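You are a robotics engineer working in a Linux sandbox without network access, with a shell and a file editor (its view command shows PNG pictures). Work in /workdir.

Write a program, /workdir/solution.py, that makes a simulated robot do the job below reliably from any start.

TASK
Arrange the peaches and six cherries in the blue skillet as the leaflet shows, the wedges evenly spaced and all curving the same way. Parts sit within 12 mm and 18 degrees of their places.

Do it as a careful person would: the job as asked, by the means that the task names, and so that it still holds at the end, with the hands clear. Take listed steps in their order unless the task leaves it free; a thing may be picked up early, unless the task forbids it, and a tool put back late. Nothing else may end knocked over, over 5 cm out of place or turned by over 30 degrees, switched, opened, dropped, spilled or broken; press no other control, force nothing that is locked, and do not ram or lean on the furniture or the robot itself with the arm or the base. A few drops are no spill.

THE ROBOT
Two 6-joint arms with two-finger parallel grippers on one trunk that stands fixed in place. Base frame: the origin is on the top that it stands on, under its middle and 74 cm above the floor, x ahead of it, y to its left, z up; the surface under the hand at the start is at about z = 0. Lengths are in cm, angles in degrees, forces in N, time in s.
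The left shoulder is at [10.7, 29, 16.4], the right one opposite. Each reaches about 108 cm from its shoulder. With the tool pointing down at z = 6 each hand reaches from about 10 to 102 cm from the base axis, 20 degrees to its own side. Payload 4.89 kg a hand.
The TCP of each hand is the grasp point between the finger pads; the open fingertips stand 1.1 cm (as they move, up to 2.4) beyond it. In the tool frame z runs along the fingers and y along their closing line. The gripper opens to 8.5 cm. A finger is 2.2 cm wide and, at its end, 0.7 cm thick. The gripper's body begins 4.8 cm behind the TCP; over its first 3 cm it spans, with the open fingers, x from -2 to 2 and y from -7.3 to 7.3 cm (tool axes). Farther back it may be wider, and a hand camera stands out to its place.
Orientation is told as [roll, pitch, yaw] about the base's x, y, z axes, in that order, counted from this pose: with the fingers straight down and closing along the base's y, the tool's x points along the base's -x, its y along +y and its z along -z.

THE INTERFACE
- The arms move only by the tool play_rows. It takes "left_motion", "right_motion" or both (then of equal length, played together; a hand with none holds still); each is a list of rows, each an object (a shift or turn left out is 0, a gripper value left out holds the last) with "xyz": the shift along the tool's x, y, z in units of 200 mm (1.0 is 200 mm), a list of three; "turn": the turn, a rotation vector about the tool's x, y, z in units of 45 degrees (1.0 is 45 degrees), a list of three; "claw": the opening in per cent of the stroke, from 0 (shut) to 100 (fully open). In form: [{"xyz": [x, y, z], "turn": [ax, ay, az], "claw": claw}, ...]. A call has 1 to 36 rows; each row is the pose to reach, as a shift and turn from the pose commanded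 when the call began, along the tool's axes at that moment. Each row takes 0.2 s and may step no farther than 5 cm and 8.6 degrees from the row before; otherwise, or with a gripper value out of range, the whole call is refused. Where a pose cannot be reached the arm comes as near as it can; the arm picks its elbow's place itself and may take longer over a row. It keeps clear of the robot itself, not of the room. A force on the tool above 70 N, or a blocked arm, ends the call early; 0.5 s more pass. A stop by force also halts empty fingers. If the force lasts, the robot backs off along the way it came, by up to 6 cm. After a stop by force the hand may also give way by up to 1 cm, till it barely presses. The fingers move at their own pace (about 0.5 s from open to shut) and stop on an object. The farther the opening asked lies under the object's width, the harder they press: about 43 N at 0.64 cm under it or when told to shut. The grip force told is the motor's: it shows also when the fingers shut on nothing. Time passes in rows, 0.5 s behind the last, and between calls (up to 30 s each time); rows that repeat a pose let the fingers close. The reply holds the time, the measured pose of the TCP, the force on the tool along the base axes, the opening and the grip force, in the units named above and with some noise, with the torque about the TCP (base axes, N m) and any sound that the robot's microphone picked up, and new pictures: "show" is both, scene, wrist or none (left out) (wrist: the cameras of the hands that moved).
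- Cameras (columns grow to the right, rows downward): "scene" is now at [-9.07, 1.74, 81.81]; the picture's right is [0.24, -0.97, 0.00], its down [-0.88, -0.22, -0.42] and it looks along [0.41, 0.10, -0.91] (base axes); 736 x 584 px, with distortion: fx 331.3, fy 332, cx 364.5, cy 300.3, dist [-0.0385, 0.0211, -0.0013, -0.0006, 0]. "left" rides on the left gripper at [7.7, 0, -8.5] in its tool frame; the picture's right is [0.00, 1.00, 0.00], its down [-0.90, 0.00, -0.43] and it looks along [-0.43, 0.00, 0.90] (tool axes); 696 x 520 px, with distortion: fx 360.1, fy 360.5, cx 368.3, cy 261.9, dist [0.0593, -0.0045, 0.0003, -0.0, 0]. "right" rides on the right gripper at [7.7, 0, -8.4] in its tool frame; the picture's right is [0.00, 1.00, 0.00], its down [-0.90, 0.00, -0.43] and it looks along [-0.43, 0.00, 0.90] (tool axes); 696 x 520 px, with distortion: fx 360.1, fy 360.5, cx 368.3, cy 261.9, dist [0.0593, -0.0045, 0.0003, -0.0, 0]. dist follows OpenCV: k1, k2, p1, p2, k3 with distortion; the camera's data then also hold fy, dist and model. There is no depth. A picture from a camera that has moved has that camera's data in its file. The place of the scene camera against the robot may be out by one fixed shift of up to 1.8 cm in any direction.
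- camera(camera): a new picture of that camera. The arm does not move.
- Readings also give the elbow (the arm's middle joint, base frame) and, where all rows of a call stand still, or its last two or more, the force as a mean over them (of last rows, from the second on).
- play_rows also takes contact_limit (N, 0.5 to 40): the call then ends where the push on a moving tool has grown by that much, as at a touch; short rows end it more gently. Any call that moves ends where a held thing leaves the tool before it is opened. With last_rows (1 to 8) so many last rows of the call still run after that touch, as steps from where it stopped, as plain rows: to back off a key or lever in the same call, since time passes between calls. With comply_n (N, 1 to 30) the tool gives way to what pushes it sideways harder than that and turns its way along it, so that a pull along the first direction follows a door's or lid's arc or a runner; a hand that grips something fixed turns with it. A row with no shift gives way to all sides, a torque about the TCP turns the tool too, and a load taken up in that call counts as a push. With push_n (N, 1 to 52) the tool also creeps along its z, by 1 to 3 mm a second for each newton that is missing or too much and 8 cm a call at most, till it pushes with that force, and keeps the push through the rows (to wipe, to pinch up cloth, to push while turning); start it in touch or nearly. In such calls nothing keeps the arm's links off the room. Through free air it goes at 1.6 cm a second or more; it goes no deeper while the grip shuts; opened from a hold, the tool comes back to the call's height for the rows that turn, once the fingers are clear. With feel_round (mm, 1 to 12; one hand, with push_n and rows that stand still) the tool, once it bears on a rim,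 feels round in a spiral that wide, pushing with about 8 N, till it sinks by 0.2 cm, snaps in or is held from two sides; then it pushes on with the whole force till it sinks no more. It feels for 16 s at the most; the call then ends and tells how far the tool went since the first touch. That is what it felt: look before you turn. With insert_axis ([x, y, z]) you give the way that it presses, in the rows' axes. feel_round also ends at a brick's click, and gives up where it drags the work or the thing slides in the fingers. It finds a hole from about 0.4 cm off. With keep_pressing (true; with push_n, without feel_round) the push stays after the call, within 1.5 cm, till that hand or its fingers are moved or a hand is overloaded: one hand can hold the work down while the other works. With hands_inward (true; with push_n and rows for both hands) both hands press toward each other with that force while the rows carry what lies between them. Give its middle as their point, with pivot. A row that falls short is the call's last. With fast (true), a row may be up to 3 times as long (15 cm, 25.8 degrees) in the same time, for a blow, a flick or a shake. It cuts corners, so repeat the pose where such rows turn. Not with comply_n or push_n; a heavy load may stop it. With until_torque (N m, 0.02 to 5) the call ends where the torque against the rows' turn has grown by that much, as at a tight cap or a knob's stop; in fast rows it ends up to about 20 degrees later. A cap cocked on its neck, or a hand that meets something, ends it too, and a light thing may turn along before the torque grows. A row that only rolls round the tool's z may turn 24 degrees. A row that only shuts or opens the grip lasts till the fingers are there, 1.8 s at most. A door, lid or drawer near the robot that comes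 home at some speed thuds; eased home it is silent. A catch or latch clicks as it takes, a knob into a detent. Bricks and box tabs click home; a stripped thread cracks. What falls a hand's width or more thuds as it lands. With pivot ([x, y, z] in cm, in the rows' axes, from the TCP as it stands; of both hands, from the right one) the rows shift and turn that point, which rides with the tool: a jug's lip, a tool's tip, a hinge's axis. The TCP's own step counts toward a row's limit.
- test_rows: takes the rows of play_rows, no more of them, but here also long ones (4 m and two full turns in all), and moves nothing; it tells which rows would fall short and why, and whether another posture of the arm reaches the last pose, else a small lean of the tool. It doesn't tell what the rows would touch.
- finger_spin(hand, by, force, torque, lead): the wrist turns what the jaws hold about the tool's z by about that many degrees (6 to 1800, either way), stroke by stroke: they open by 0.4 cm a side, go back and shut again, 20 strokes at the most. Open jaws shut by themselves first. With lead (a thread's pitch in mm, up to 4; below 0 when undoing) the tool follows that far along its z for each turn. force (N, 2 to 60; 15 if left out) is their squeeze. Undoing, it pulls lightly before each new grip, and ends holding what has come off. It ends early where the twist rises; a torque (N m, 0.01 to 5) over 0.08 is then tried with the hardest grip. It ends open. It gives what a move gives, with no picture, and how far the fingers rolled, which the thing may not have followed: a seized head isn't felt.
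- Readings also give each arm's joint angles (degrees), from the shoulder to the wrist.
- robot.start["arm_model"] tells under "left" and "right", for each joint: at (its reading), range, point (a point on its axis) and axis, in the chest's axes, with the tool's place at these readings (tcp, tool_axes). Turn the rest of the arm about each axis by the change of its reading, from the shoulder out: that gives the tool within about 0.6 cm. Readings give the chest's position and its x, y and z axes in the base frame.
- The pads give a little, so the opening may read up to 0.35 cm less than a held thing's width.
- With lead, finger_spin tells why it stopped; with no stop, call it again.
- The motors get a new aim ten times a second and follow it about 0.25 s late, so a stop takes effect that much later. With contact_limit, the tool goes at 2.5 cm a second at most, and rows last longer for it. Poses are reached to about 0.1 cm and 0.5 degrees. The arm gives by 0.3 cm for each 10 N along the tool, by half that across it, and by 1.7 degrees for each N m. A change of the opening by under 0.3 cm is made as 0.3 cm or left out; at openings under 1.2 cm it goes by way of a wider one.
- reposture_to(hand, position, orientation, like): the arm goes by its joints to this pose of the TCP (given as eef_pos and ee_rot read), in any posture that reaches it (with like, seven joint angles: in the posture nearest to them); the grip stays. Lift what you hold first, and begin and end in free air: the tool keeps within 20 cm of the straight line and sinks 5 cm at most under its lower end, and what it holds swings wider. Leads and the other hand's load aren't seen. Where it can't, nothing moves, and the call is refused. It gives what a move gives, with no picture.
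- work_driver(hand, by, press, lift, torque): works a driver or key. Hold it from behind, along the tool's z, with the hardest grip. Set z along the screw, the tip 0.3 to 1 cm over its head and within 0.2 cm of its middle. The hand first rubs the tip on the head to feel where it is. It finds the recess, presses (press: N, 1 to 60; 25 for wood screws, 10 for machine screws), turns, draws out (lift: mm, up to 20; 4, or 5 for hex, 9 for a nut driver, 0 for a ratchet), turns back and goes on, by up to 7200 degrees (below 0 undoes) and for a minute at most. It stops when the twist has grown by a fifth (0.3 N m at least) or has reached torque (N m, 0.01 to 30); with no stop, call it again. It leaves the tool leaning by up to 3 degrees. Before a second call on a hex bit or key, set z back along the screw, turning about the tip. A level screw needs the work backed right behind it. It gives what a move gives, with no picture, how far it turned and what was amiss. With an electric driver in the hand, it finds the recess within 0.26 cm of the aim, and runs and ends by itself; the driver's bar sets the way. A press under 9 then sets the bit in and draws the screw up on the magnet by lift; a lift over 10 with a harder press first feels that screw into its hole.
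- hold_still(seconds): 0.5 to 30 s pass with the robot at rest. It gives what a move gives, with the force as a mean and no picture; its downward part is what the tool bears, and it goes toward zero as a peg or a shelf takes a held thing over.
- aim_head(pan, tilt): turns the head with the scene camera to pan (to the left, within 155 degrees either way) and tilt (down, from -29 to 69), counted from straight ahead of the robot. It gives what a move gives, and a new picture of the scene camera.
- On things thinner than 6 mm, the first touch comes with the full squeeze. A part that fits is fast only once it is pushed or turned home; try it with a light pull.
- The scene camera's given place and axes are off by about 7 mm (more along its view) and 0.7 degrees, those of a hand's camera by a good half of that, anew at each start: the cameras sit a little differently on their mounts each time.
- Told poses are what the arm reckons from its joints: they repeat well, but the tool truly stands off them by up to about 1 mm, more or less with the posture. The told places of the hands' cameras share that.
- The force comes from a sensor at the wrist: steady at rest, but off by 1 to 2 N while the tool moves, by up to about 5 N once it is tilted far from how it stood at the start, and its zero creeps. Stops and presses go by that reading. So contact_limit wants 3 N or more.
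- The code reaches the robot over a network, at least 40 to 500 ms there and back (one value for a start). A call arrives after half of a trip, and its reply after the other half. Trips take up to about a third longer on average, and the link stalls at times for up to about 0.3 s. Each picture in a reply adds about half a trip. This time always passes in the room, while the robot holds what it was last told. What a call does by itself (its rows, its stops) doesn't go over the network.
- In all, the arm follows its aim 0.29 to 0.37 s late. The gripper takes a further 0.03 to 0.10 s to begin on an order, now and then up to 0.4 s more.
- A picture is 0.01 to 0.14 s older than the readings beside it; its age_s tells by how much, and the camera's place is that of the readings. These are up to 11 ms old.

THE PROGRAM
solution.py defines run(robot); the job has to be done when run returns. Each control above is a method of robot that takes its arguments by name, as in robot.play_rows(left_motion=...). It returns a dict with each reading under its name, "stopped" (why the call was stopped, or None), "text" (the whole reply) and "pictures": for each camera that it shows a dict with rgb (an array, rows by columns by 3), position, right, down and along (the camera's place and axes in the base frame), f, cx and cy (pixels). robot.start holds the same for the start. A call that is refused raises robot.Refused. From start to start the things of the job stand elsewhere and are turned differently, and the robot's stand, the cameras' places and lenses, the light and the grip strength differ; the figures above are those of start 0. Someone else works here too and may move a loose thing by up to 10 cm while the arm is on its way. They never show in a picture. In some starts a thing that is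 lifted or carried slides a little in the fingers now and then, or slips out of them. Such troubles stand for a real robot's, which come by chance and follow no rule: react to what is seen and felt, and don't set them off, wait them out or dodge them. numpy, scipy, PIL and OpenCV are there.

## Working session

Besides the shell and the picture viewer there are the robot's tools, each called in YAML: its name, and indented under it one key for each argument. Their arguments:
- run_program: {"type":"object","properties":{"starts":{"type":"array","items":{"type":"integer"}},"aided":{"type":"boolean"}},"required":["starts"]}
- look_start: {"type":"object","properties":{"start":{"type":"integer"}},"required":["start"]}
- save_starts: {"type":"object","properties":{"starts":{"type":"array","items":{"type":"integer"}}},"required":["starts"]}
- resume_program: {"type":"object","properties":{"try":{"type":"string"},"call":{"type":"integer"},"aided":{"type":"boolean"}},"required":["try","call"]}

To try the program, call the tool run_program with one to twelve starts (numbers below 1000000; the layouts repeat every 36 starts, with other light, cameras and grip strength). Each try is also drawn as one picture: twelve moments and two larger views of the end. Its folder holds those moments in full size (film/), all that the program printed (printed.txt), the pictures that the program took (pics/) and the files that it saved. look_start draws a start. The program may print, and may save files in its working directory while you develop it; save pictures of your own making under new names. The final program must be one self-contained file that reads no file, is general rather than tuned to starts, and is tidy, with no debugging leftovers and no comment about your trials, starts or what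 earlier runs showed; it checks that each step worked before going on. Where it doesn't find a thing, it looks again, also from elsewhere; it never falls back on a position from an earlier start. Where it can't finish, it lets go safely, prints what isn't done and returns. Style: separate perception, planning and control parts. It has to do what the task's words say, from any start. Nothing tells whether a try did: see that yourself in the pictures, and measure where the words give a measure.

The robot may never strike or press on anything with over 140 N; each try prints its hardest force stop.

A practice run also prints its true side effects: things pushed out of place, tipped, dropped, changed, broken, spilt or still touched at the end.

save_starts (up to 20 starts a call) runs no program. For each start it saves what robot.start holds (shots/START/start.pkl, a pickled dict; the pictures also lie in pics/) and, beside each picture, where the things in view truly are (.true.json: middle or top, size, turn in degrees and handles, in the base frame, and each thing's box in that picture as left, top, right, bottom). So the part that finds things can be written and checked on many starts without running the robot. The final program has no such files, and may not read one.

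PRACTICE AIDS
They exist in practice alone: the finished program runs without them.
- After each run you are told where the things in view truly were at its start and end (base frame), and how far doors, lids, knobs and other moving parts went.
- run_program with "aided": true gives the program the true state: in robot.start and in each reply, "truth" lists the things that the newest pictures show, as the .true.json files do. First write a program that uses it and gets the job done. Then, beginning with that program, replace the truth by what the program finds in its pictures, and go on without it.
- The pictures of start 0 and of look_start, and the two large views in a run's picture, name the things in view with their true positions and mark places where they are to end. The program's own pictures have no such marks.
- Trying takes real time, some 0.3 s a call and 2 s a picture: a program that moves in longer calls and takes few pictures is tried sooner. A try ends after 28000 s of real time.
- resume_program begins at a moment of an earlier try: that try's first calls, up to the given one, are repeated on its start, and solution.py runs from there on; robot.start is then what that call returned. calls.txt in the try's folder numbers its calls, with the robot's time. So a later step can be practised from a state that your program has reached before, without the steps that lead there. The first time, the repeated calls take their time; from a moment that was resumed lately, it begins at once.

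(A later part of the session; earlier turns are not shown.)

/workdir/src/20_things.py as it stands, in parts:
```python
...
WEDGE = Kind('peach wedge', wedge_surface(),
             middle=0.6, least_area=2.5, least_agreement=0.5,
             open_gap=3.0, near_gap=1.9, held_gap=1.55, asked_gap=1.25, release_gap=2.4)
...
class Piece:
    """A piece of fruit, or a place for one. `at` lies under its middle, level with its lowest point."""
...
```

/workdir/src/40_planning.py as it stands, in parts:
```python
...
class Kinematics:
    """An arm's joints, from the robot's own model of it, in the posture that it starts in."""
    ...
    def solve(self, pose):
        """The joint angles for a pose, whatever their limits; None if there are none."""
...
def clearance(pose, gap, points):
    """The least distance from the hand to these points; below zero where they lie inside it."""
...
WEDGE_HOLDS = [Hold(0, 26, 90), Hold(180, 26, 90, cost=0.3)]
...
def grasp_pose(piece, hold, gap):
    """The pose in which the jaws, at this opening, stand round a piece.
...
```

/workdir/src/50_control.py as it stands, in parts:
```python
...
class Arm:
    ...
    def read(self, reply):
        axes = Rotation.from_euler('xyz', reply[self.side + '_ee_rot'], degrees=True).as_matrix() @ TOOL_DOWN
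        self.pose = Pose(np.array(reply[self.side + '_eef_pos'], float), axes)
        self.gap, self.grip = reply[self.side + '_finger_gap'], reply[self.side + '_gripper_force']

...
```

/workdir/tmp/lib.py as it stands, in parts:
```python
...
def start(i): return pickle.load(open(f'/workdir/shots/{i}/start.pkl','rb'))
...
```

```bash
cd /workdir && ls dev; for d in runs/0{01,02,03,04,05,06,07,08,09,10,11,12,13,14,15,16,17,18,19,20,21,22,23,24,25}_*; do echo "== $d"; head -c 700 $d/printed.txt | cut -c1-170 | head -7; done 2>/dev/null | head -190
```

```text
aided.py
base.py
base2.py
core.py
e1.py
e10.py
e11.py
e12.py
e13.py
e14.py
e15.py
e16.py
e17.py
e18.py
e19.py
e2.py
e20.py
e21.py
e22.py
e23.py
e24.py
e25.py
e26.py
e27.py
e28.py
e29.py
e3.py
e30.py
e31.py
e32.py
e4.py
e5.py
e6.py
e7.py
e8.py
e9.py
harness.py
== runs/001_*
== runs/002_start1
== runs/003_*
== runs/004_start0
[{'name': 'peach wedge', 'centre': [35.4, 42.4, 1.1], 'size': [6.2, 2.6, 2.1], 'yaw': -12.0, 'tilt': 25, 'foot_top_z': [-0.4, 2.6]}, {'name': 'peach wedge', 'centre': [34
== runs/005_start0
left None to [55.7  45.7  33.87] (0, 0, 0) -> [55.66 45.66 33.92] [0.1, -0.1, -0.1] gap 8.51 grip 0.1 F [0.0, 0.1, 0.0] q [-19.8, -1.7, 0.0, 92.9, 91.3, 90.1, -19.9] None
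left None to [36 31 20] (0, 0, 0) -> [36.01 30.97 19.98] [0.1, -0.2, -0.1] gap 8.51 grip 0.0 F [0.3, 0.2, 0.4] q [-4.6, -26.4, 0.0, 131.6, 105.4, 90.1, -4.7] None t 4.2
right None to [56.09 -1.76 32.53] (0, 0, 0) -> [56.05 -1.78 32.56] [0.0, 0.0, 0.0] gap 8.51 grip 0.1 F [0.2, -0.3, -0.3] q [26.8, 18.6, 0.0, 71.2, 89.9, 90.0, 26.7] None 
right None to [ 35 -23  32] (0, 0, 0) -> [ 34.95 -23.    32.01] [0.0, -0.1, 0.0] gap 8.51 grip 0.2 F [0.4, 0.2, 0.2] q [10.5, -24.0, 0.0, 112.6, 88.6, 90.0, 10.5] None t 
left
== runs/006_start0
wedge [34.2 37.   1.1] -8.0 phi 0 h 0.02
l down err [-0.03  0.02  0.02] gap 3.63 grip 0.2 F [0.3, 0.2, 1.6] 
l g2.47 err [-0.01  0.01 -0.  ] gap 2.44 grip 0.2 F [0.7, -0.4, 0.9] 
l g2.39 err [-0.01  0.01  0.01] gap 2.38 grip 0.5 F [0.2, -0.6, 0.8] 
l g2.31 err [-0.    0.01  0.02] gap 2.41 grip 1.1 F [0.3, -0.3, 0.9] 
l g2.23 err [0.02 0.   0.13] gap 2.28 grip 1.8 F [0.3, -0.3, 3.8] 
l g2.15 err [0.02 0.01 0.11] gap 2.28 grip 3.3 F [-0.4, 0.5, 3.7] 
== runs/007_start0
RES -25 0.05 1.7 closed (1.72, 0.1, 0.6, np.float64(0.01)) lifted (1.72, 0.1)
RES -25 0.05 1.6 closed (1.65, 0.2, 0.8, np.float64(0.05)) lifted (1.65, 0.1)
l None err [-0.03 -0.04  0.05] gap 1.49 grip 0.2 F [0.6, -0.1, 0.4] stopped in row 7 (left hand): the held thing left the tool; the commanded pose is now the 
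RES -25 0.05 1.5 closed (1.49, 0.2, 0.4, np.float64(0.05)) lifted (1.49, 0.1)
RES -25 0.05 1.4 closed (1.58, 6.9, 1.6, np.float64(0.02)) lifted (1.58, 6.7)
RES -25 0.05 1.3 closed (1.52, 8.4, 4.6, np.float64(0.08)) lifted (1.52, 8.3)
RES -25 0.05 1.2 closed (1.45, 10.7, 3.8, np.float64(0.06)) lifted (1.45, 11.4)
== runs/007_start3
RES -25 0.25 1.5 closed (1.55, 1.3, 1.6, np.float64(0.03)) lifted (1.55, 2.0)
RES -25 0.25 1.4 closed (1.48, 1.7, 0.8, np.float64(0.08)) lifted (1.48, 1.3)
RES -25 0.25 1.3 closed (1.51, 6.1, 0.9, np.float64(0.04)) lifted (1.51, 5.9)
RES -25 0.25 1.2 closed (1.15, 0.1, 0.8, np.float64(3.15)) lifted (1.15, 0.1)
RES -25 0.25 1.1 closed (1.04, 0.1, 0.8, np.float64(1.61)) lifted (1.04, 0.2)
RES -30 0.25 1.4 closed (1.44, 0.1, 1.1, np.float64(0.72)) lifted (1.44, 0.0)
RES -30 0.25 1.3 closed (1.37, 0.1, 0.6, np.float64(0.36)) lifted (1.37, 0.2)
== runs/007_start4
r caramel err [0.02 0.01 0.68] gap 0.0 grip 28.1 F [0.3, 0.2, 0.5] stopped in row 21 (right hand): the force on the tool changed by as much as was asked; the
[32.02 -7.99  3.28]
r g5.90 err [ 0.06 -0.05  4.92] gap 5.92 grip 0.0 F [-0.4, 0.0, 0.1] 
r g5.82 err [ 0.06 -0.05  4.92] gap 5.85 grip 0.1 F [-0.3, 0.1, 0.0] 
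r g5.74 err [ 0.06 -0.05  4.92] gap 5.71 grip 0.1 F [-0.5, -0.1, 0.0] 
r g5.66 err [ 0.06 -0.05  4.92] gap 5.64 grip 0.1 F [-0.4, 0.4, -0.1] 
r g5.58 err [ 0.06 -0.05  4.92] gap 5.64 grip 0.0 F [-0.2, -0.1, -0.1] 
== runs/008_start4
[28.9, -38.3, 3] (0, 0, 0) {'stopped': None, 'text': "right hand would fall short: row 1 (row 1: the arm would meet the robot's body; short by 1.3 cm and 0.0 degrees; no 
[28.9, -38.3, 3] (0, 0, 90) {'stopped': None, 'text': "right hand would fall short: row 1 (row 1: the arm would meet the robot's body;
== runs/009_start0
RES -25 0.1 1.70:0.0/1 1.64:0.0/1 1.58:0.6/1 1.52:1.8/0 1.52:2.6/1 1.52:2.6/1 1.52:1.1/1 1.52:0.7/1 1.52:1.4/1 1.52:1.2/1 1.52:2.4/1 1.52:0.7/2 1.52:2.5/1 1.52:2.0/1 1.52
RES -25 0.1 1.70:0.0/1 1.64:0.0/1 1.58:1.2/1 1.52:2.8/1 1.52:1.8/1 1.52:1.3/1 1.52:3.1/1 1.52:2.7/1 1.52:2.4/1 1.52:2.2/1 1.52:2.8/1 1.52:2.8/1 1.52:2.1/2 1.52:2.4/1 1.52
RES -25 0.1 1.70:0.0/0 1.64:0.1/1 1.58:1.7/1 1.58:1.8/1 1.58:1.8/1 1.58:1.0/1 1.58:0.6/1 1.58:0.0/1 1.58:1.0/0 1.58:0.6/0 1.58:1.3/1 1.58:1.7/1 1.58:0.6/1 1.58:2.0/1
l None err [0.18 0.22 0.5 ] gap 1.35 grip 0.0 F [0.4, 1.1, 5.0] stopped in row 2 (left hand): the held thing left the tool; the commanded pose is now the 
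RES -25 0.35 1.70:0.1/0 1
== runs/009_start13
RES -25 0.1 1.70:0.1/0 1.64:0.0/1 1.58:1.1/0 1.52:2.6/0 1.46:1.9/1 1.40:3.9/0 1.40:3.0/1 1.40:4.8/1 1.40:4.3/1 1.40:3.0/1 1.40:4.6/1 1.40:4.6/1 1.40:3.6/1 1.40:4.5/1 1.40
l None err [-0.04 -0.05  0.03] gap 1.48 grip 0.0 F [-0.9, -0.6, 1.4] stopped in row 2 (left hand): the held thing left the tool; the commanded pose is now the 
RES -25 0.1 1.70:0.7/2 1.64:1.5/2 1.58:2.0/2 1.52:2.7/2 1.46:3.6/2 1.46:3.4/2 1.46:5.0/2 1.46:3.6/2 1.46:3.3/2 1.46:3.5/2 1.46:2.8/2 1.46:0.0/1! 1.46:0.1/2 1.46:0.1/1 1.4
RES -25 0.1 1.70:0.6/1 1.64:0.2/1 1.58:1.8/1 1.52:1.8/1 1.46:3.6/1 1.46:3.6/1 1.46:2.9/1 1.46:4.0/1 1.46:3.6/1 1.46:3.7/2 1.46:2.8/1 1.46:4.4/1 1.46:3.0
== runs/010_start0
RES -25 0.15 0 cycle 1.72:0.0 1.67:0.0 1.62:0.8 1.62:0.0 1.62:0.1 1.62:0.2 1.62:0.1
RES -25 0.15 0.12 cycle 1.72:0.0 1.67:0.1 1.62:0.0 1.57:0.5 1.52:0.9 1.40:0.0 1.40:0.0 1.40:0.1 1.40:0.1
RES -25 0.15 0 cycle 1.72:0.0 1.67:0.0 1.62:0.9 1.62:0.0 1.62:0.0 1.62:0.0 1.62:0.0
RES -25 0.15 0.12 cycle 1.72:0.0 1.67:0.0 1.62:0.1 1.57:0.5 1.52:1.0 1.40:0.1 1.40:0.0 1.40:0.0 1.40:0.1
RES -25 0.15 0 cycle 1.72:0.0 1.67:0.0 1.62:0.2 1.57:0.2 1.52:1.9 1.52:0.0 1.52:0.1 1.52:0.0 1.52:0.0
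l None err [-0.01 -0.02 -0.  ] gap 1.39 grip 0.0 F [0.1, -0.2, 0.8] stopped in row 36 (left hand): the held thing left the tool; the commanded pose is now the
RES -25 0.15 0.12 cycle 1.72:0.0 1.67:0.1 1.62:0.7 1.57:0.3 1
== runs/010_start13
RES -25 0.15 0.12 cycle 1.72:0.1 1.67:0.0 1.62:0.9 1.50:2.8 1.50:3.3 1.50:2.1 1.50:2.9
RES -25 0.15 0 cycle 1.72:0.1 1.67:0.1 1.62:0.1 1.57:1.2 1.57:0.3 1.57:0.4 1.57:1.7 1.57:1.7
l None err [-0.03  0.05 -0.  ] gap 1.44 grip 0.3 F [0.0, -0.2, 1.5] stopped in row 36 (left hand): the held thing left the tool; the commanded pose is now the
RES -25 0.15 0.12 cycle 1.72:0.1 1.67:0.1 1.62:0.2 1.57:1.1 1.45:2.5 1.45:0.3!
RES -25 0.15 0 cycle 1.72:0.1 1.67:0.0 1.62:0.1 1.57:1.3 1.57:2.1 1.57:0.4 1.57:0.3 1.57:0.4
RES -25 0.15 0.12 cycle 1.72:0.0 1.67:0.0 1.62:0.4 1.57:0.9 1.45:3.5 1.45:3.0 1.45:3.0 1.45:2.8
RES -25 0.15 0 cycle 1.72:0.0 1.67:0.1 1.62:0.0 1.57:1.1 1.57:0.9 1.57:1.7 1.57:0.3 1.57:0.1
== runs/010_start15
['peach wedge', [35.1, 52.8, 1.1], [6.2, 2.6, 2.1], -2.0, 25]
RES -25 0.15 0 carry 1.72:0.2 1.67:0.0 1.62:0.0 1.57:0.6 1.52:1.6 1.52:0.1 1.52:0.0 1.52:0.0 1.52:0.1 1.52:0.1 1.52:0.1 1.52:0.4
l None err [ 0.05  0.01 -0.04] gap 1.44 grip 0.9 F [-0.1, 0.1, 0.0] stopped in row 2 (left hand): the held thing left the tool; the commanded pose is now the 
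['peach wedge', [34.9, 47.3, 1.1], [6.2, 2.6, 2.1], 2.0, 23]
RES -25 0.15 0.06 carry 1.72:0.0 1.67:0.5 1.62:0.2 1.57:0.2 1.52:1.5 1.46:0.9! 1.46:0.0 1.46:0.1 1.46:0.1 1.46:0.1 1.46:0.1 1.46:0.1 1.46:0.1
['peach wedge', [34.7, 41.9, 1.1], [6.2, 2.6, 2.1], -8.0, 25]
RES -25 0.15 0 carry 1.72:0.0 1.67:0.0 1.62:0.1 1.57:1.0 1.57:0.0 1.57:0.0 1.57:0.1 1
== runs/011_start0
l shut err [-0.03 -0.03 -0.02] gap 0.0 grip 34.8 F [0.4, -0.5, 0.4] 
RES small [(1.95, 2.01), (1.9, 2.01), (1.85, 2.01), (1.8, 1.68), (1.75, 1.68), (1.7, 1.68), (1.65, 1.68), (1.6, 1.68), (2.5, 2.48), (2.34, 2.48), (2.0, 2.01), (1.8, 1.68)
RES -20 0.15 0 1.85:0.0/0 1.80:0.1/0 1.75:0.1/1 1.70:0.4/1 1.65:1.7/2 1.65:4.5/2 1.65:0.8/1 1.65:2.3/3 1.65:1.2/2 1.65:0.0/0 1.65:0.5/2
RES -20 0.15 -0.08 1.85:0.0/1 1.80:0.1/1 1.75:0.0/1 1.70:0.2/0 1.65:1.5/1 1.73:3.8/4 1.73:3.5/2 1.73:2.0/0 1.73:1.7/1 1.73:0.1/1 1.73:0.8/2
RES -20 0.15 0 1.85:0.1/0 1.80:0.0/1 1.75:0.0/1 1.70:0.2/0 1.65:0.1/1 1.60:0.5/1 1.55:2.5/1 1.55:3.5/3 1.55:4.1/1 1.55:4.1/1 1.55:3.0/1 1.55:2.5/0 1.55:2.3
== runs/011_start15
l shut err [ 0.02 -0.01  0.05] gap 0.0 grip 22.2 F [0.2, 0.2, -0.7] 
RES small [(1.95, 2.0), (1.9, 2.0), (1.85, 2.0), (1.8, 1.68), (1.75, 1.68), (1.7, 1.68), (1.65, 1.68), (1.6, 1.68), (2.5, 2.48), (2.34, 2.48), (2.0, 2.0), (1.8, 1.68), (1
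l None err [-0.    0.02  0.06] gap 1.2 grip 0.2 F [0.0, 0.1, -0.5] stopped in row 4 (left hand): the held thing left the tool; the commanded pose is now the 
RES -20 0.15 0.03 1.85:0.0/1 1.80:0.0/0 1.75:0.0/0 1.70:0.1/0 1.65:0.7/1 1.60:2.2/2 1.57:8.0/2 1.57:7.6/3 1.57:8.3/2 1.57:8.1/2 1.57:0.2/-0! 1.57:3.8/8
l None err [ 0.03 -0.06 -0.19] gap 1.41 grip 0.0 F [0.3, 0.2, -0.1] stopped in row 3 (left hand): the held thing left the too
== runs/012_start0
small gap {1.45: 45, 1.49: 125, 1.52: 64, 1.55: 6}
  odd []
  dt [1.2 1.5 1.9 2.  2.1 2.3]
big gap {1.45: 14, 1.49: 43, 1.52: 54, 1.55: 9}
  odd []
  dt [1.6 1.6 1.7 1.7 1.7 2.1]
batch gap {1.45: 20, 1.49: 50, 1.52: 49, 1.55: 1}
== runs/013_start0
l None err [-0.   -0.03 -0.03] gap 1.58 grip 0.0 F [-0.4, 0.2, 0.2] stopped in row 2 (left hand): the held thing left the tool; the commanded pose is now the 
RES -25 0.15 g1.45 1 4 19 1.55/4.1/1.9 1.55/4.6/1.9 1.55/5.0/1.9 1.55/3.9/1.9 1.58/0.0/2.1! h1.58/0.1 h1.58/0.1 h1.58/0.1
l None err [-0.03 -0.05  0.03] gap 1.39 grip 0.0 F [0.5, -0.2, 0.2] stopped in row 6 (left hand): the held thing left the tool; the commanded pose is now the 
RES -25 0.15 g1.40 3 0 19 1.39/0.0/2.7! h1.39/0.1 h1.39/0.0 h1.39/0.0
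l None err [ 0.03  0.04 -0.01] gap 1.72 grip 0.0 F [0.5, 0.4, 1.0] stopped in row 2 (left hand): the held thing left the tool; the commanded pose is now the 
RES -25 0.15 g1.45 1 3 19 1.55/3
== runs/014_start0
shut 34.8
RES g1.40 w1.9 n1 F [35.4 35.4 35.4] gap 1.39 1.39/35.4/22 .. 1.39/35.4/22
RES g1.40 w2.4 n1 F [0.1 0.1 0.1] gap 1.58 1.58/0.1/20! .. 1.58/0.1/20!
RES g1.36 w1.9 n2 F [6.3 7.  7.8] gap 1.54 1.55/6.3/24 .. 1.55/6.3/24 1.52/7.8/23
RES g1.36 w2.4 n2 F [6.2 7.3 8.4] gap 1.54 1.55/6.2/24 .. 1.55/6.2/24 1.52/8.4/23
RES g1.32 w1.9 n4 F [6.5 7.8 8.8] gap 1.53 1.55/6.5/24 .. 1.52/7.6/24 1.52/8.0/24 1.52/8.8/23
RES g1.32 w2.4 n1 F [8.6 8.6 8.6] gap 1.49 1.49/8.6/23 .. 1.49/8.6/23
== runs/014_start15
shut 22.2
RES g1.40 w1.9 n17 F [1.3 3.7 6.5] gap 1.57 1.57/3.5/24 .. 1.57/3.5/24 1.57/3.7/24 1.44/1.3/22!
RES g1.40 w2.4 n1 F [0. 0. 0.] gap 1.41 1.41/0.0/20! .. 1.41/0.0/20!
RES g1.36 w1.9 n11 F [ 3.8  5.4 11.6] gap 1.53 1.57/4.6/24 .. 1.52/3.8/24 1.52/4.3/24 1.52/11.6/23
RES g1.36 w2.4 n11 F [2.5 3.7 5. ] gap 1.51 1.52/3.1/24 .. 1.52/3.3/24 1.52/3.7/24 1.44/2.5/23
RES g1.32 w1.9 n8 F [4.9 6.2 7.4] gap 1.52 1.52/4.9/24 .. 1.52/7.4/24 1.52/5.2/24 1.52/6.3/23
RES g1.32 w2.4 n24 F [5.7 6.1 7.8] gap 1.57 1.57/7.8/24 .. 1.57/5.7/24 1.57/6.3/24 1.57/6.0/24
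== runs/015_start0
RES shut 34.8 n 43 dent 5 not lifted 5
== runs/015_start13
RES shut 21.5 n 69 dent 0 not lifted 1
== runs/015_start15
RES shut 22.2 n 41 dent 1 not lifted 9
== runs/015_start26
RES shut 27.5 n 57 dent 1 not lifted 10
== runs/016_start0
W 10 A 0.2 1.25 1.45/8.4/0.9 up 1.45/8.5 z4.1 dy3 t22 end 25 | 1.25 1.45/10.1/0.5 up 1.45/9.8 z4.1 dy3 t23 end 25 | 1.25 1.45/7.1/3.1 up 1.45/7.8 z4.0 dy3 t23 end 25
W 10 B 0.3 1.24 1.45/11.4/0.4 up 1.45/11.2 z4.2 dy-0 t23 end 25 | 1.24 1.39/7.4/3.7 up 1.39/8.5 z4.0 dy-0 t23 end 25 | 1.24 1.45/6.5/1.5 up 1.49/6.3 z4.1 dy-0 t23 end 25
W 10 B 0.7 1.20 1.45/7.5/0.6 up 1.45/7.2 z4.1 dy0 t23 end 25 | 1.20 1.39/10.0/0.7 up 1.39/9.5 z4.1 dy1 t22 end 24 | 1.20 1.39/8.6/0.8 up 1.39/8.8 z4.1 dy0 t22 end 24
W 20 A 0.2 1.23 1.32/3.7/5.2 up 1.19/0.1 z1.1 dy7 t25 end 25 | 1.23 1.35/4.3/4.6 up 1.19/0.1 z1.1 dy8 t25 end 25 | 1.23 1.45/6.0/2.9 up 1.19/0.1 z1.1 dy8 t25 end 25
W 20 B 0.3 1.21 1.39/9.1/4.1 up 1
== runs/016_start15
W 10 A 0.2 1.25 1.47/8.6/1.6 up 1.47/7.8 z4.1 dy4 t22 end 25 | 1.25 1.52/8.4/1.3 up 1.47/8.3 z4.1 dy3 t22 end 25 | 1.25 1.44/5.1/3.4 up 1.47/5.9 z4.1 dy3 t22 end 25
W 10 B 0.3 1.24 1.47/6.8/4.0 up 1.47/6.6 z4.1 dy0 t21 end 25 | 1.24 1.44/5.1/2.4 up 1.20/0.2 z1.1 dy7 t25 end 25 | 1.24 1.52/7.9/1.1 up 1.52/7.9 z4.1 dy0 t22 end 25
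W 10 B 0.7 1.20 1.47/7.6/1.0 up 1.47/6.9 z4.1 dy0 t22 end 25 | 1.20 1.47/7.9/0.8 up 1.47/7.9 z4.1 dy-0 t22 end 25 | 1.20 1.44/7.5/4.2 up 1.44/7.5 z4.0 dy0 t22 end 25
W 20 A 0.2 1.23 1.31/4.5/7.2 up 1.15/0.1 z1.1 dy7 t25 end 25 | 1.23 1.36/2.7/6.6 up 1.25/0.0 z1.1 dy7 t25 end 25 | 1.23 1.44/4.5/4.4 up 1.25/0.1 z1.1 dy7 t25 end 25
W 20 B 0.3 1.21 1.41/3.9/4.3 up 1.28/0.
== runs/017_start0
L (31.3, 29.2) 10 0 hort: row 3 (row 3: meet the robot's body; short by 7.1 cm and 0.0 deg; no clear posture reaches the last pose from here; it does with the tool turned
L (31.3, 29.2) 10 180 hort: row 2, 3 (row 2: joint 6 at its end (1 is at the shoulder); short by 1.6 cm and 27.0 deg; no clear posture reaches the last pose from here; it
L (27.7, 24) -9 0 hort: row 3 (row 3: meet the robot's body; short by 4.2 cm and 0.0 deg; another posture of the arm reaches the last pose)
L (27.7, 24) -9 180 
L (25, 38) -12 0 hort: row 1, 2, 3 (row 1: meet the robot's body; short by 0.4 
== runs/018_start15
W 0.1 -0.8 0 6.10:6.16/0.1/0 5.98:6.05/1.5/1 5.86:5.92/3.2/2  up 5.89/2.7 z4.1 t25 shake 5.89/2.8 z4.1 t25 end 25
W 0.0 -0.8 0 5.98:6.00/0.0/-0 5.86:5.89/1.5/0 5.74:5.73/4.9/1  up 5.73/5.0 z4.1 t25 shake 5.73/5.1 z4.1 t25 end 25
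W 0.3 -0.8 0 5.86:5.84/0.9/1 5.74:5.79/0.5/1 5.62:5.73/2.7/2  up 5.60/0.1 z1.1 t25 shake 5.60/0.1 z1.1 t25 end 25
W 0.6 -0.6 0 5.50:5.57/0.0/-0 5.38:5.44/0.5/2 5.26:5.36/3.2/3  up 5.25/0.1 z1.1 t25 shake 5.25/0.1 z1.1 t25 end 25
W 0.9 -0.4 0 4.78:4.72/1.5/3 4.66:4.67/1.6/3 4.54:4.64/1.4/3  up 4.56/0.1 z1.1 t25 shake 4.56/0.1 z1.1 t25 end 25
W 0.1 -0.8 -20 5.50:5.57/0.8/1 5.38:5.44/1.3/2 5.26:5.36/2.5/3  up 5.25/0.1 z1.1 t25 shake 5.25/0.1 z1.1 t25 end 25
W 0.1 -0.3 2
== runs/019_start0
W0 fl 0.57/1 h 0.09 5.69:5.78/0.4! 5.70:5.78/0.7 5.94:5.97/0.1 5.71:5.78/0.8 up0.0/z1.1/t25 5.65:5.64/1.1 5.99:6.04/0.1 5.63:5.64/0.6 6.01:6.04/0.0 up0.1/z1.1/t25 5.74:5.
W1 fl 0.57/4 h -0.03 5.83:5.87/4.0 5.65:5.51/33.6 5.81:5.84/0.3 5.81:5.84/0.7 up0.0/z1.1/t25 5.96:6.01/0.1 5.97:6.01/0.1 5.92:5.91/0.1 5.95:6.01/0.1 up0.2/z1.1/t25 5.66:5
W2 fl 0.58/1 h 0.07 5.91:6.01/3.0 5.88:5.97/3.3 5.73:5.68/5.0! 5.65:5.64/0.1 up0.0/z1.1/t
== runs/019_start15
W0 fl 0.58/0 h 0.02 5.68:5.79/5.1 5.97:6.00/0.0 5.88:5.92/0.0 5.88:5.92/0.5 up0.0/z1.1/t25 5.82:5.92/2.8 5.73:5.76/3.5 5.82:5.92/0.5 5.88:5.92/0.6 up0.1/z1.1/t25 5.82:5.6
W1 fl 0.60/0 h -0.01 5.78:5.95/2.7 6.01:6.05/0.8 5.89:6.00/1.5 5.87:5.95/3.2 up0.1/z1.1/t25 5.81:5.84/5.3 5.78:5.84/3.8 5.62:5.84/5.1 5.88:5.95/0.1 up0.1/z1.1/t25 5.96:6.
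W2 fl 0.59/1 h -0.01 5.93:6.11/0.0! 5.69:5.73/3.1 5.89:5.89/0.3 5.85:5.89/0.3 up0.1/z1.1/t2
== runs/020_start34
shut 28.9
push [33.1 14.2] mode 0 L 2.0 (0, 0) d [-0.07  1.58  0.  ] dyaw 0.0 tilt 25 False True
push [24.  12.5] mode 1 L 2.8 (0, 0) d [0.13 1.1  0.  ] dyaw -11.0 tilt 25 True True
push [32.1 19.6] mode 0 L 3.4 (0, 0) d [-0.01  2.83  0.  ] dyaw -6.0 tilt 25 False False
push [31.1 25. ] mode 1 L 2.0 (0, 0) d [-0.04  0.41  0.  ] dyaw 4.0 tilt 25 True True
push [23. 18.] mode 0 L 2.8 (0, 0) d [-0.03  2.38  0.  ] dyaw -5.0 tilt 25 False True
push [30.1 30.4] mode 1 L 3.4 (10, 0) d [0.11 1.84 0.  ] dyaw -7.0 tilt 25 False True
== runs/021_start0
shut 33.5
push [39.7 18.9] b 35 a 25 (20, 0, 0) d [-0.35 -0.45  0.  ] dyaw -10.0 tilt 25  |  [1.3 0.4 0.1]
push [40.9 24.3] b 45 a 35 (20, 0, 0) d [-0.79 -0.52  0.  ] dyaw -15.0 tilt 25  |  [ 1.2  0.7 -0.3]
push [44.4 40.4] b 35 a 45 (20, 0, 0) d [-0.89 -0.82  0.  ] dyaw -22.0 tilt 25  |  [ 1.3 -0.2  0. ]
push [42.1 29.6] b 45 a 25 (20, 0, 0) d [-0.53 -0.35  0.  ] dyaw -10.0 tilt 25  |  [ 1.6  0.5 -0.3]
push [43.2 35. ] b 35 a 35 (20, 0, 0) d [-0.62 -0.68  0.  ] dyaw -16.0 tilt 25  |  [1.4 1.1 0.2]
push [30.7 20.9] b 45 a 45 (20, 0, 0) d [-1.  -0.6  0. ] dyaw -20.0 tilt 25  |  [1.5 0.  0.8]
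== runs/021_start34
shut 29.4
push [33.1 14.2] b 35 a 25 (20, 0, 0) d [-0.43 -0.4   0.  ] dyaw -11.0 tilt 25  |  [-0.9  0.7  0.4]
push [24.  12.5] b 45 a 35 (20, 0, 0) d [-0.73 -0.56  0.  ] dyaw -19.0 tilt 25  |  [-0.6  0.7  0.7]
push [32.1 19.6] b 35 a 45 (20, 0, 0) d [-0.92 -0.78  0.  ] dyaw -23.0 tilt 25  |  [-0.7  0.6  0.8]
push [31.1 25. ] b 45 a 25 (20, 0, 0) d [-0.47 -0.44  0.  ] dyaw -13.0 tilt 25  |  [-0.9 -0.1  0.9]
push [23. 18.] b 35 a 35 (20, 0, 0) d [-0.61 -0.78  0.  ] dyaw -16.0 tilt 25  |  [-0.6  0.5  1.1]
push [30.1 30.4] b 45 a 45 (20, 0, 0) d [-0.99 -0.55  0.  ] dyaw -19.0 tilt 25  |  [-0.7  0.4  0.7]
```

```bash
cd /workdir && cp -r src tmp/src_v2 && python3 - <<'EOF'
exec(open('tmp/lib.py').read())
s=start(0); 
for side in ('left','right'):
    m=s['arm_model'][side]; print(side); print(np.array(m['point'])); print(np.array(m['axis'])); print(m['range'], m['at'])
K=Kinematics(s['arm_model']['left'],np.array(s['chest position']))
p=grasp_pose(Piece(WEDGE,np.array([30,30,.5]),0),WEDGE_HOLDS[0],3)
t=time.time(); [K.solve(p) for _ in range(50)]; print((time.time()-t)/50)
pts=np.random.rand(900,3)*10
t=time.time(); [clearance(p,3,pts) for _ in range(50)]; print((time.time()-t)/50)
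t=time.time(); [grasp_pose(Piece(WEDGE,np.array([30,30,.5]),0),WEDGE_HOLDS[0],3) for _ in range(50)]; print((time.time()-t)/50)
EOF
python3 tmp/s3.py; cat dev/e28.py | head -40
```

```text
left
[[ 6.   42.    0.  ]
 [10.68 29.02  0.  ]
 [10.68 29.02  0.  ]
 [ 6.01 41.26 42.5 ]
 [41.94 54.2  33.66]
 [46.24 42.25 33.66]
 [55.67 45.66 23.68]]
[[ 0.    0.   -1.  ]
 [-0.34  0.94  0.  ]
 [ 0.    0.    0.  ]
 [-0.34  0.94  0.  ]
 [ 0.34 -0.94  0.  ]
 [ 0.94  0.34  0.  ]
 [-0.   -0.    1.  ]]
[[-170.0, 170.0], [-95.0, 112.0], [0.0, 0.0], [2.0, 164.0], [-66.0, 273.0], [-170.0, 170.0], [-175.0, 175.0]] [-19.81, -0.33, 0.0, 103.36, 103.18, 90.06, -19.92]
right
[[  6.   -42.     0.  ]
 [ -0.21 -29.68   0.  ]
 [ -0.21 -29.68   0.  ]
 [ 18.52 -34.9   40.  ]
 [ 52.86 -17.6   32.33]
 [ 47.14  -6.26  32.33]
 [ 56.07  -1.76  22.34]]
[[ 0.    0.    1.  ]
 [-0.45  0.89  0.  ]
 [ 0.    0.    0.  ]
 [-0.45  0.89  0.  ]
 [ 0.45 -0.89  0.  ]
 [-0.89 -0.45 -0.  ]
 [ 0.   -0.   -1.  ]]
[[-170.0, 170.0], [-95.0, 112.0], [0.0, 0.0], [2.0, 164.0], [-66.0, 273.0], [-170.0, 170.0], [-175.0, 175.0]] [26.75, 19.77, 0.0, 81.5, 101.28, 90.02, 26.73]
0.0007295942306518554
0.0003681612014770508
2.918243408203125e-05
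blocked [-0.82 -0.03  0.45  1.13  1.62]
lean bearing rel. to outward; min r for hold0/hold180: final only | +axis approach | +vertical approach
-180 [None, None, None, None, None, None]
-160 [None, None, None, None, None, None]
-140 [np.float64(35.5), np.float64(35.5), np.float64(35.5), np.float64(35.5), np.float64(35.5), np.float64(35.5)]
-120 [np.float64(31.5), np.float64(31.5), np.float64(31.5), np.float64(31.5), np.float64(31.5), np.float64(31.5)]
-100 [np.float64(26.5), np.float64(26.5), np.float64(26.5), np.float64(26.5), np.float64(26.5), np.float64(26.5)]
-80 [np.float64(21.5), np.float64(21.5), np.float64(21.5), np.float64(21.5), np.float64(21.5), np.float64(21.5)]
-60 [np.float64(17.0), np.float64(17.0), np.float64(17.0), np.float64(17.0), np.float64(17.0), np.float64(17.0)]
-40 [np.float64(14.0), np.float64(14.0), np.float64(14.0), np.float64(14.0), np.float64(14.0), np.float64(15.0)]
-20 [np.float64(12.0), np.float64(13.0), np.float64(12.0), np.float64(13.0), np.float64(13.0), np.float64(14.0)]
0 [np.float64(12.0), np.float64(12.0), np.float64(12.0), np.float64(12.0), np.float64(13.5), np.float64(13.5)]
20 [np.float64(13.5), np.float64(13.5), np.float64(13.5), np.float64(13.5), np.float64(15.0), np.float64(15.0)]
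40 [np.float64(15.0), np.float64(15.0), np.float64(15.0), np.float64(15.0), np.float64(16.5), np.float64(16.5)]
60 [np.float64(17.0), np.float64(17.0), np.float64(17.0), np.float64(17.0), np.float64(18.5), np.float64(18.5)]
80 [np.float64(20.0), np.float64(20.0), np.float64(20.5), np.float64(20.5), np.float64(21.5), np.float64(21.5)]
100 [np.float64(23.5), np.float64(23.0), np.float64(24.0), np.float64(23.0), np.float64(24.5), np.float64(23.5)]
120 [np.float64(28.5), np.float64(28.5), np.float64(29.5), np.float64(28.5), np.float64(28.5), np.float64(28.5)]
140 [np.float64(34.5), np.float64(34.5), np.float64(34.5), np.float64(34.5), np.float64(34.5), np.float64(34.5)]
160 [None, None, None, None, None, None]

def run(robot):
    import pickle
    L=Arm(robot,'left'); R=Arm(robot,'right')
    R.move([hover(R.aim,33)]); R.travel(R.rest)
    L.move([hover(L.aim,33)]); L.travel(Pose(np.array([40,38,25.]),tool_axes(0)),3.0)
    rng=np.random.default_rng(1); out=[]; K=L.kinematics
    for gap in (3.0,0.0,6.0):
      L.jaws(gap)
      for i in range(170):
        for _ in range(100):
            b=rng.uniform(-65,35); r=rng.uniform(13,27); tilt=rng.uniform(0,45); tow=b+rng.uniform(-90,90); spin=rng.uniform(-180,180)
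            goal=Pose(K.base+r*heading(b)+UP*rng.choice([3.3,3.3,7,11]),tool_axes(spin,tilt,tow))
            far=goal.shifted(heading(b)*20)
            if K.reaches(far) and K.solve(goal) is not None: break
        lead=K.between(L.aim,hover(far,25))+[far]
        line=[goal.shifted(heading(b)*d) for d in np.arange(14,-4,-0.75)]
        t=robot.test_rows(**L.rows(lead+line))['text']
        out.append((gap,len(lead),[(p.p,p.R) for p in line],t))
    pickle.dump((robot.start['arm_model'],out),open('self.pkl','wb'))
```

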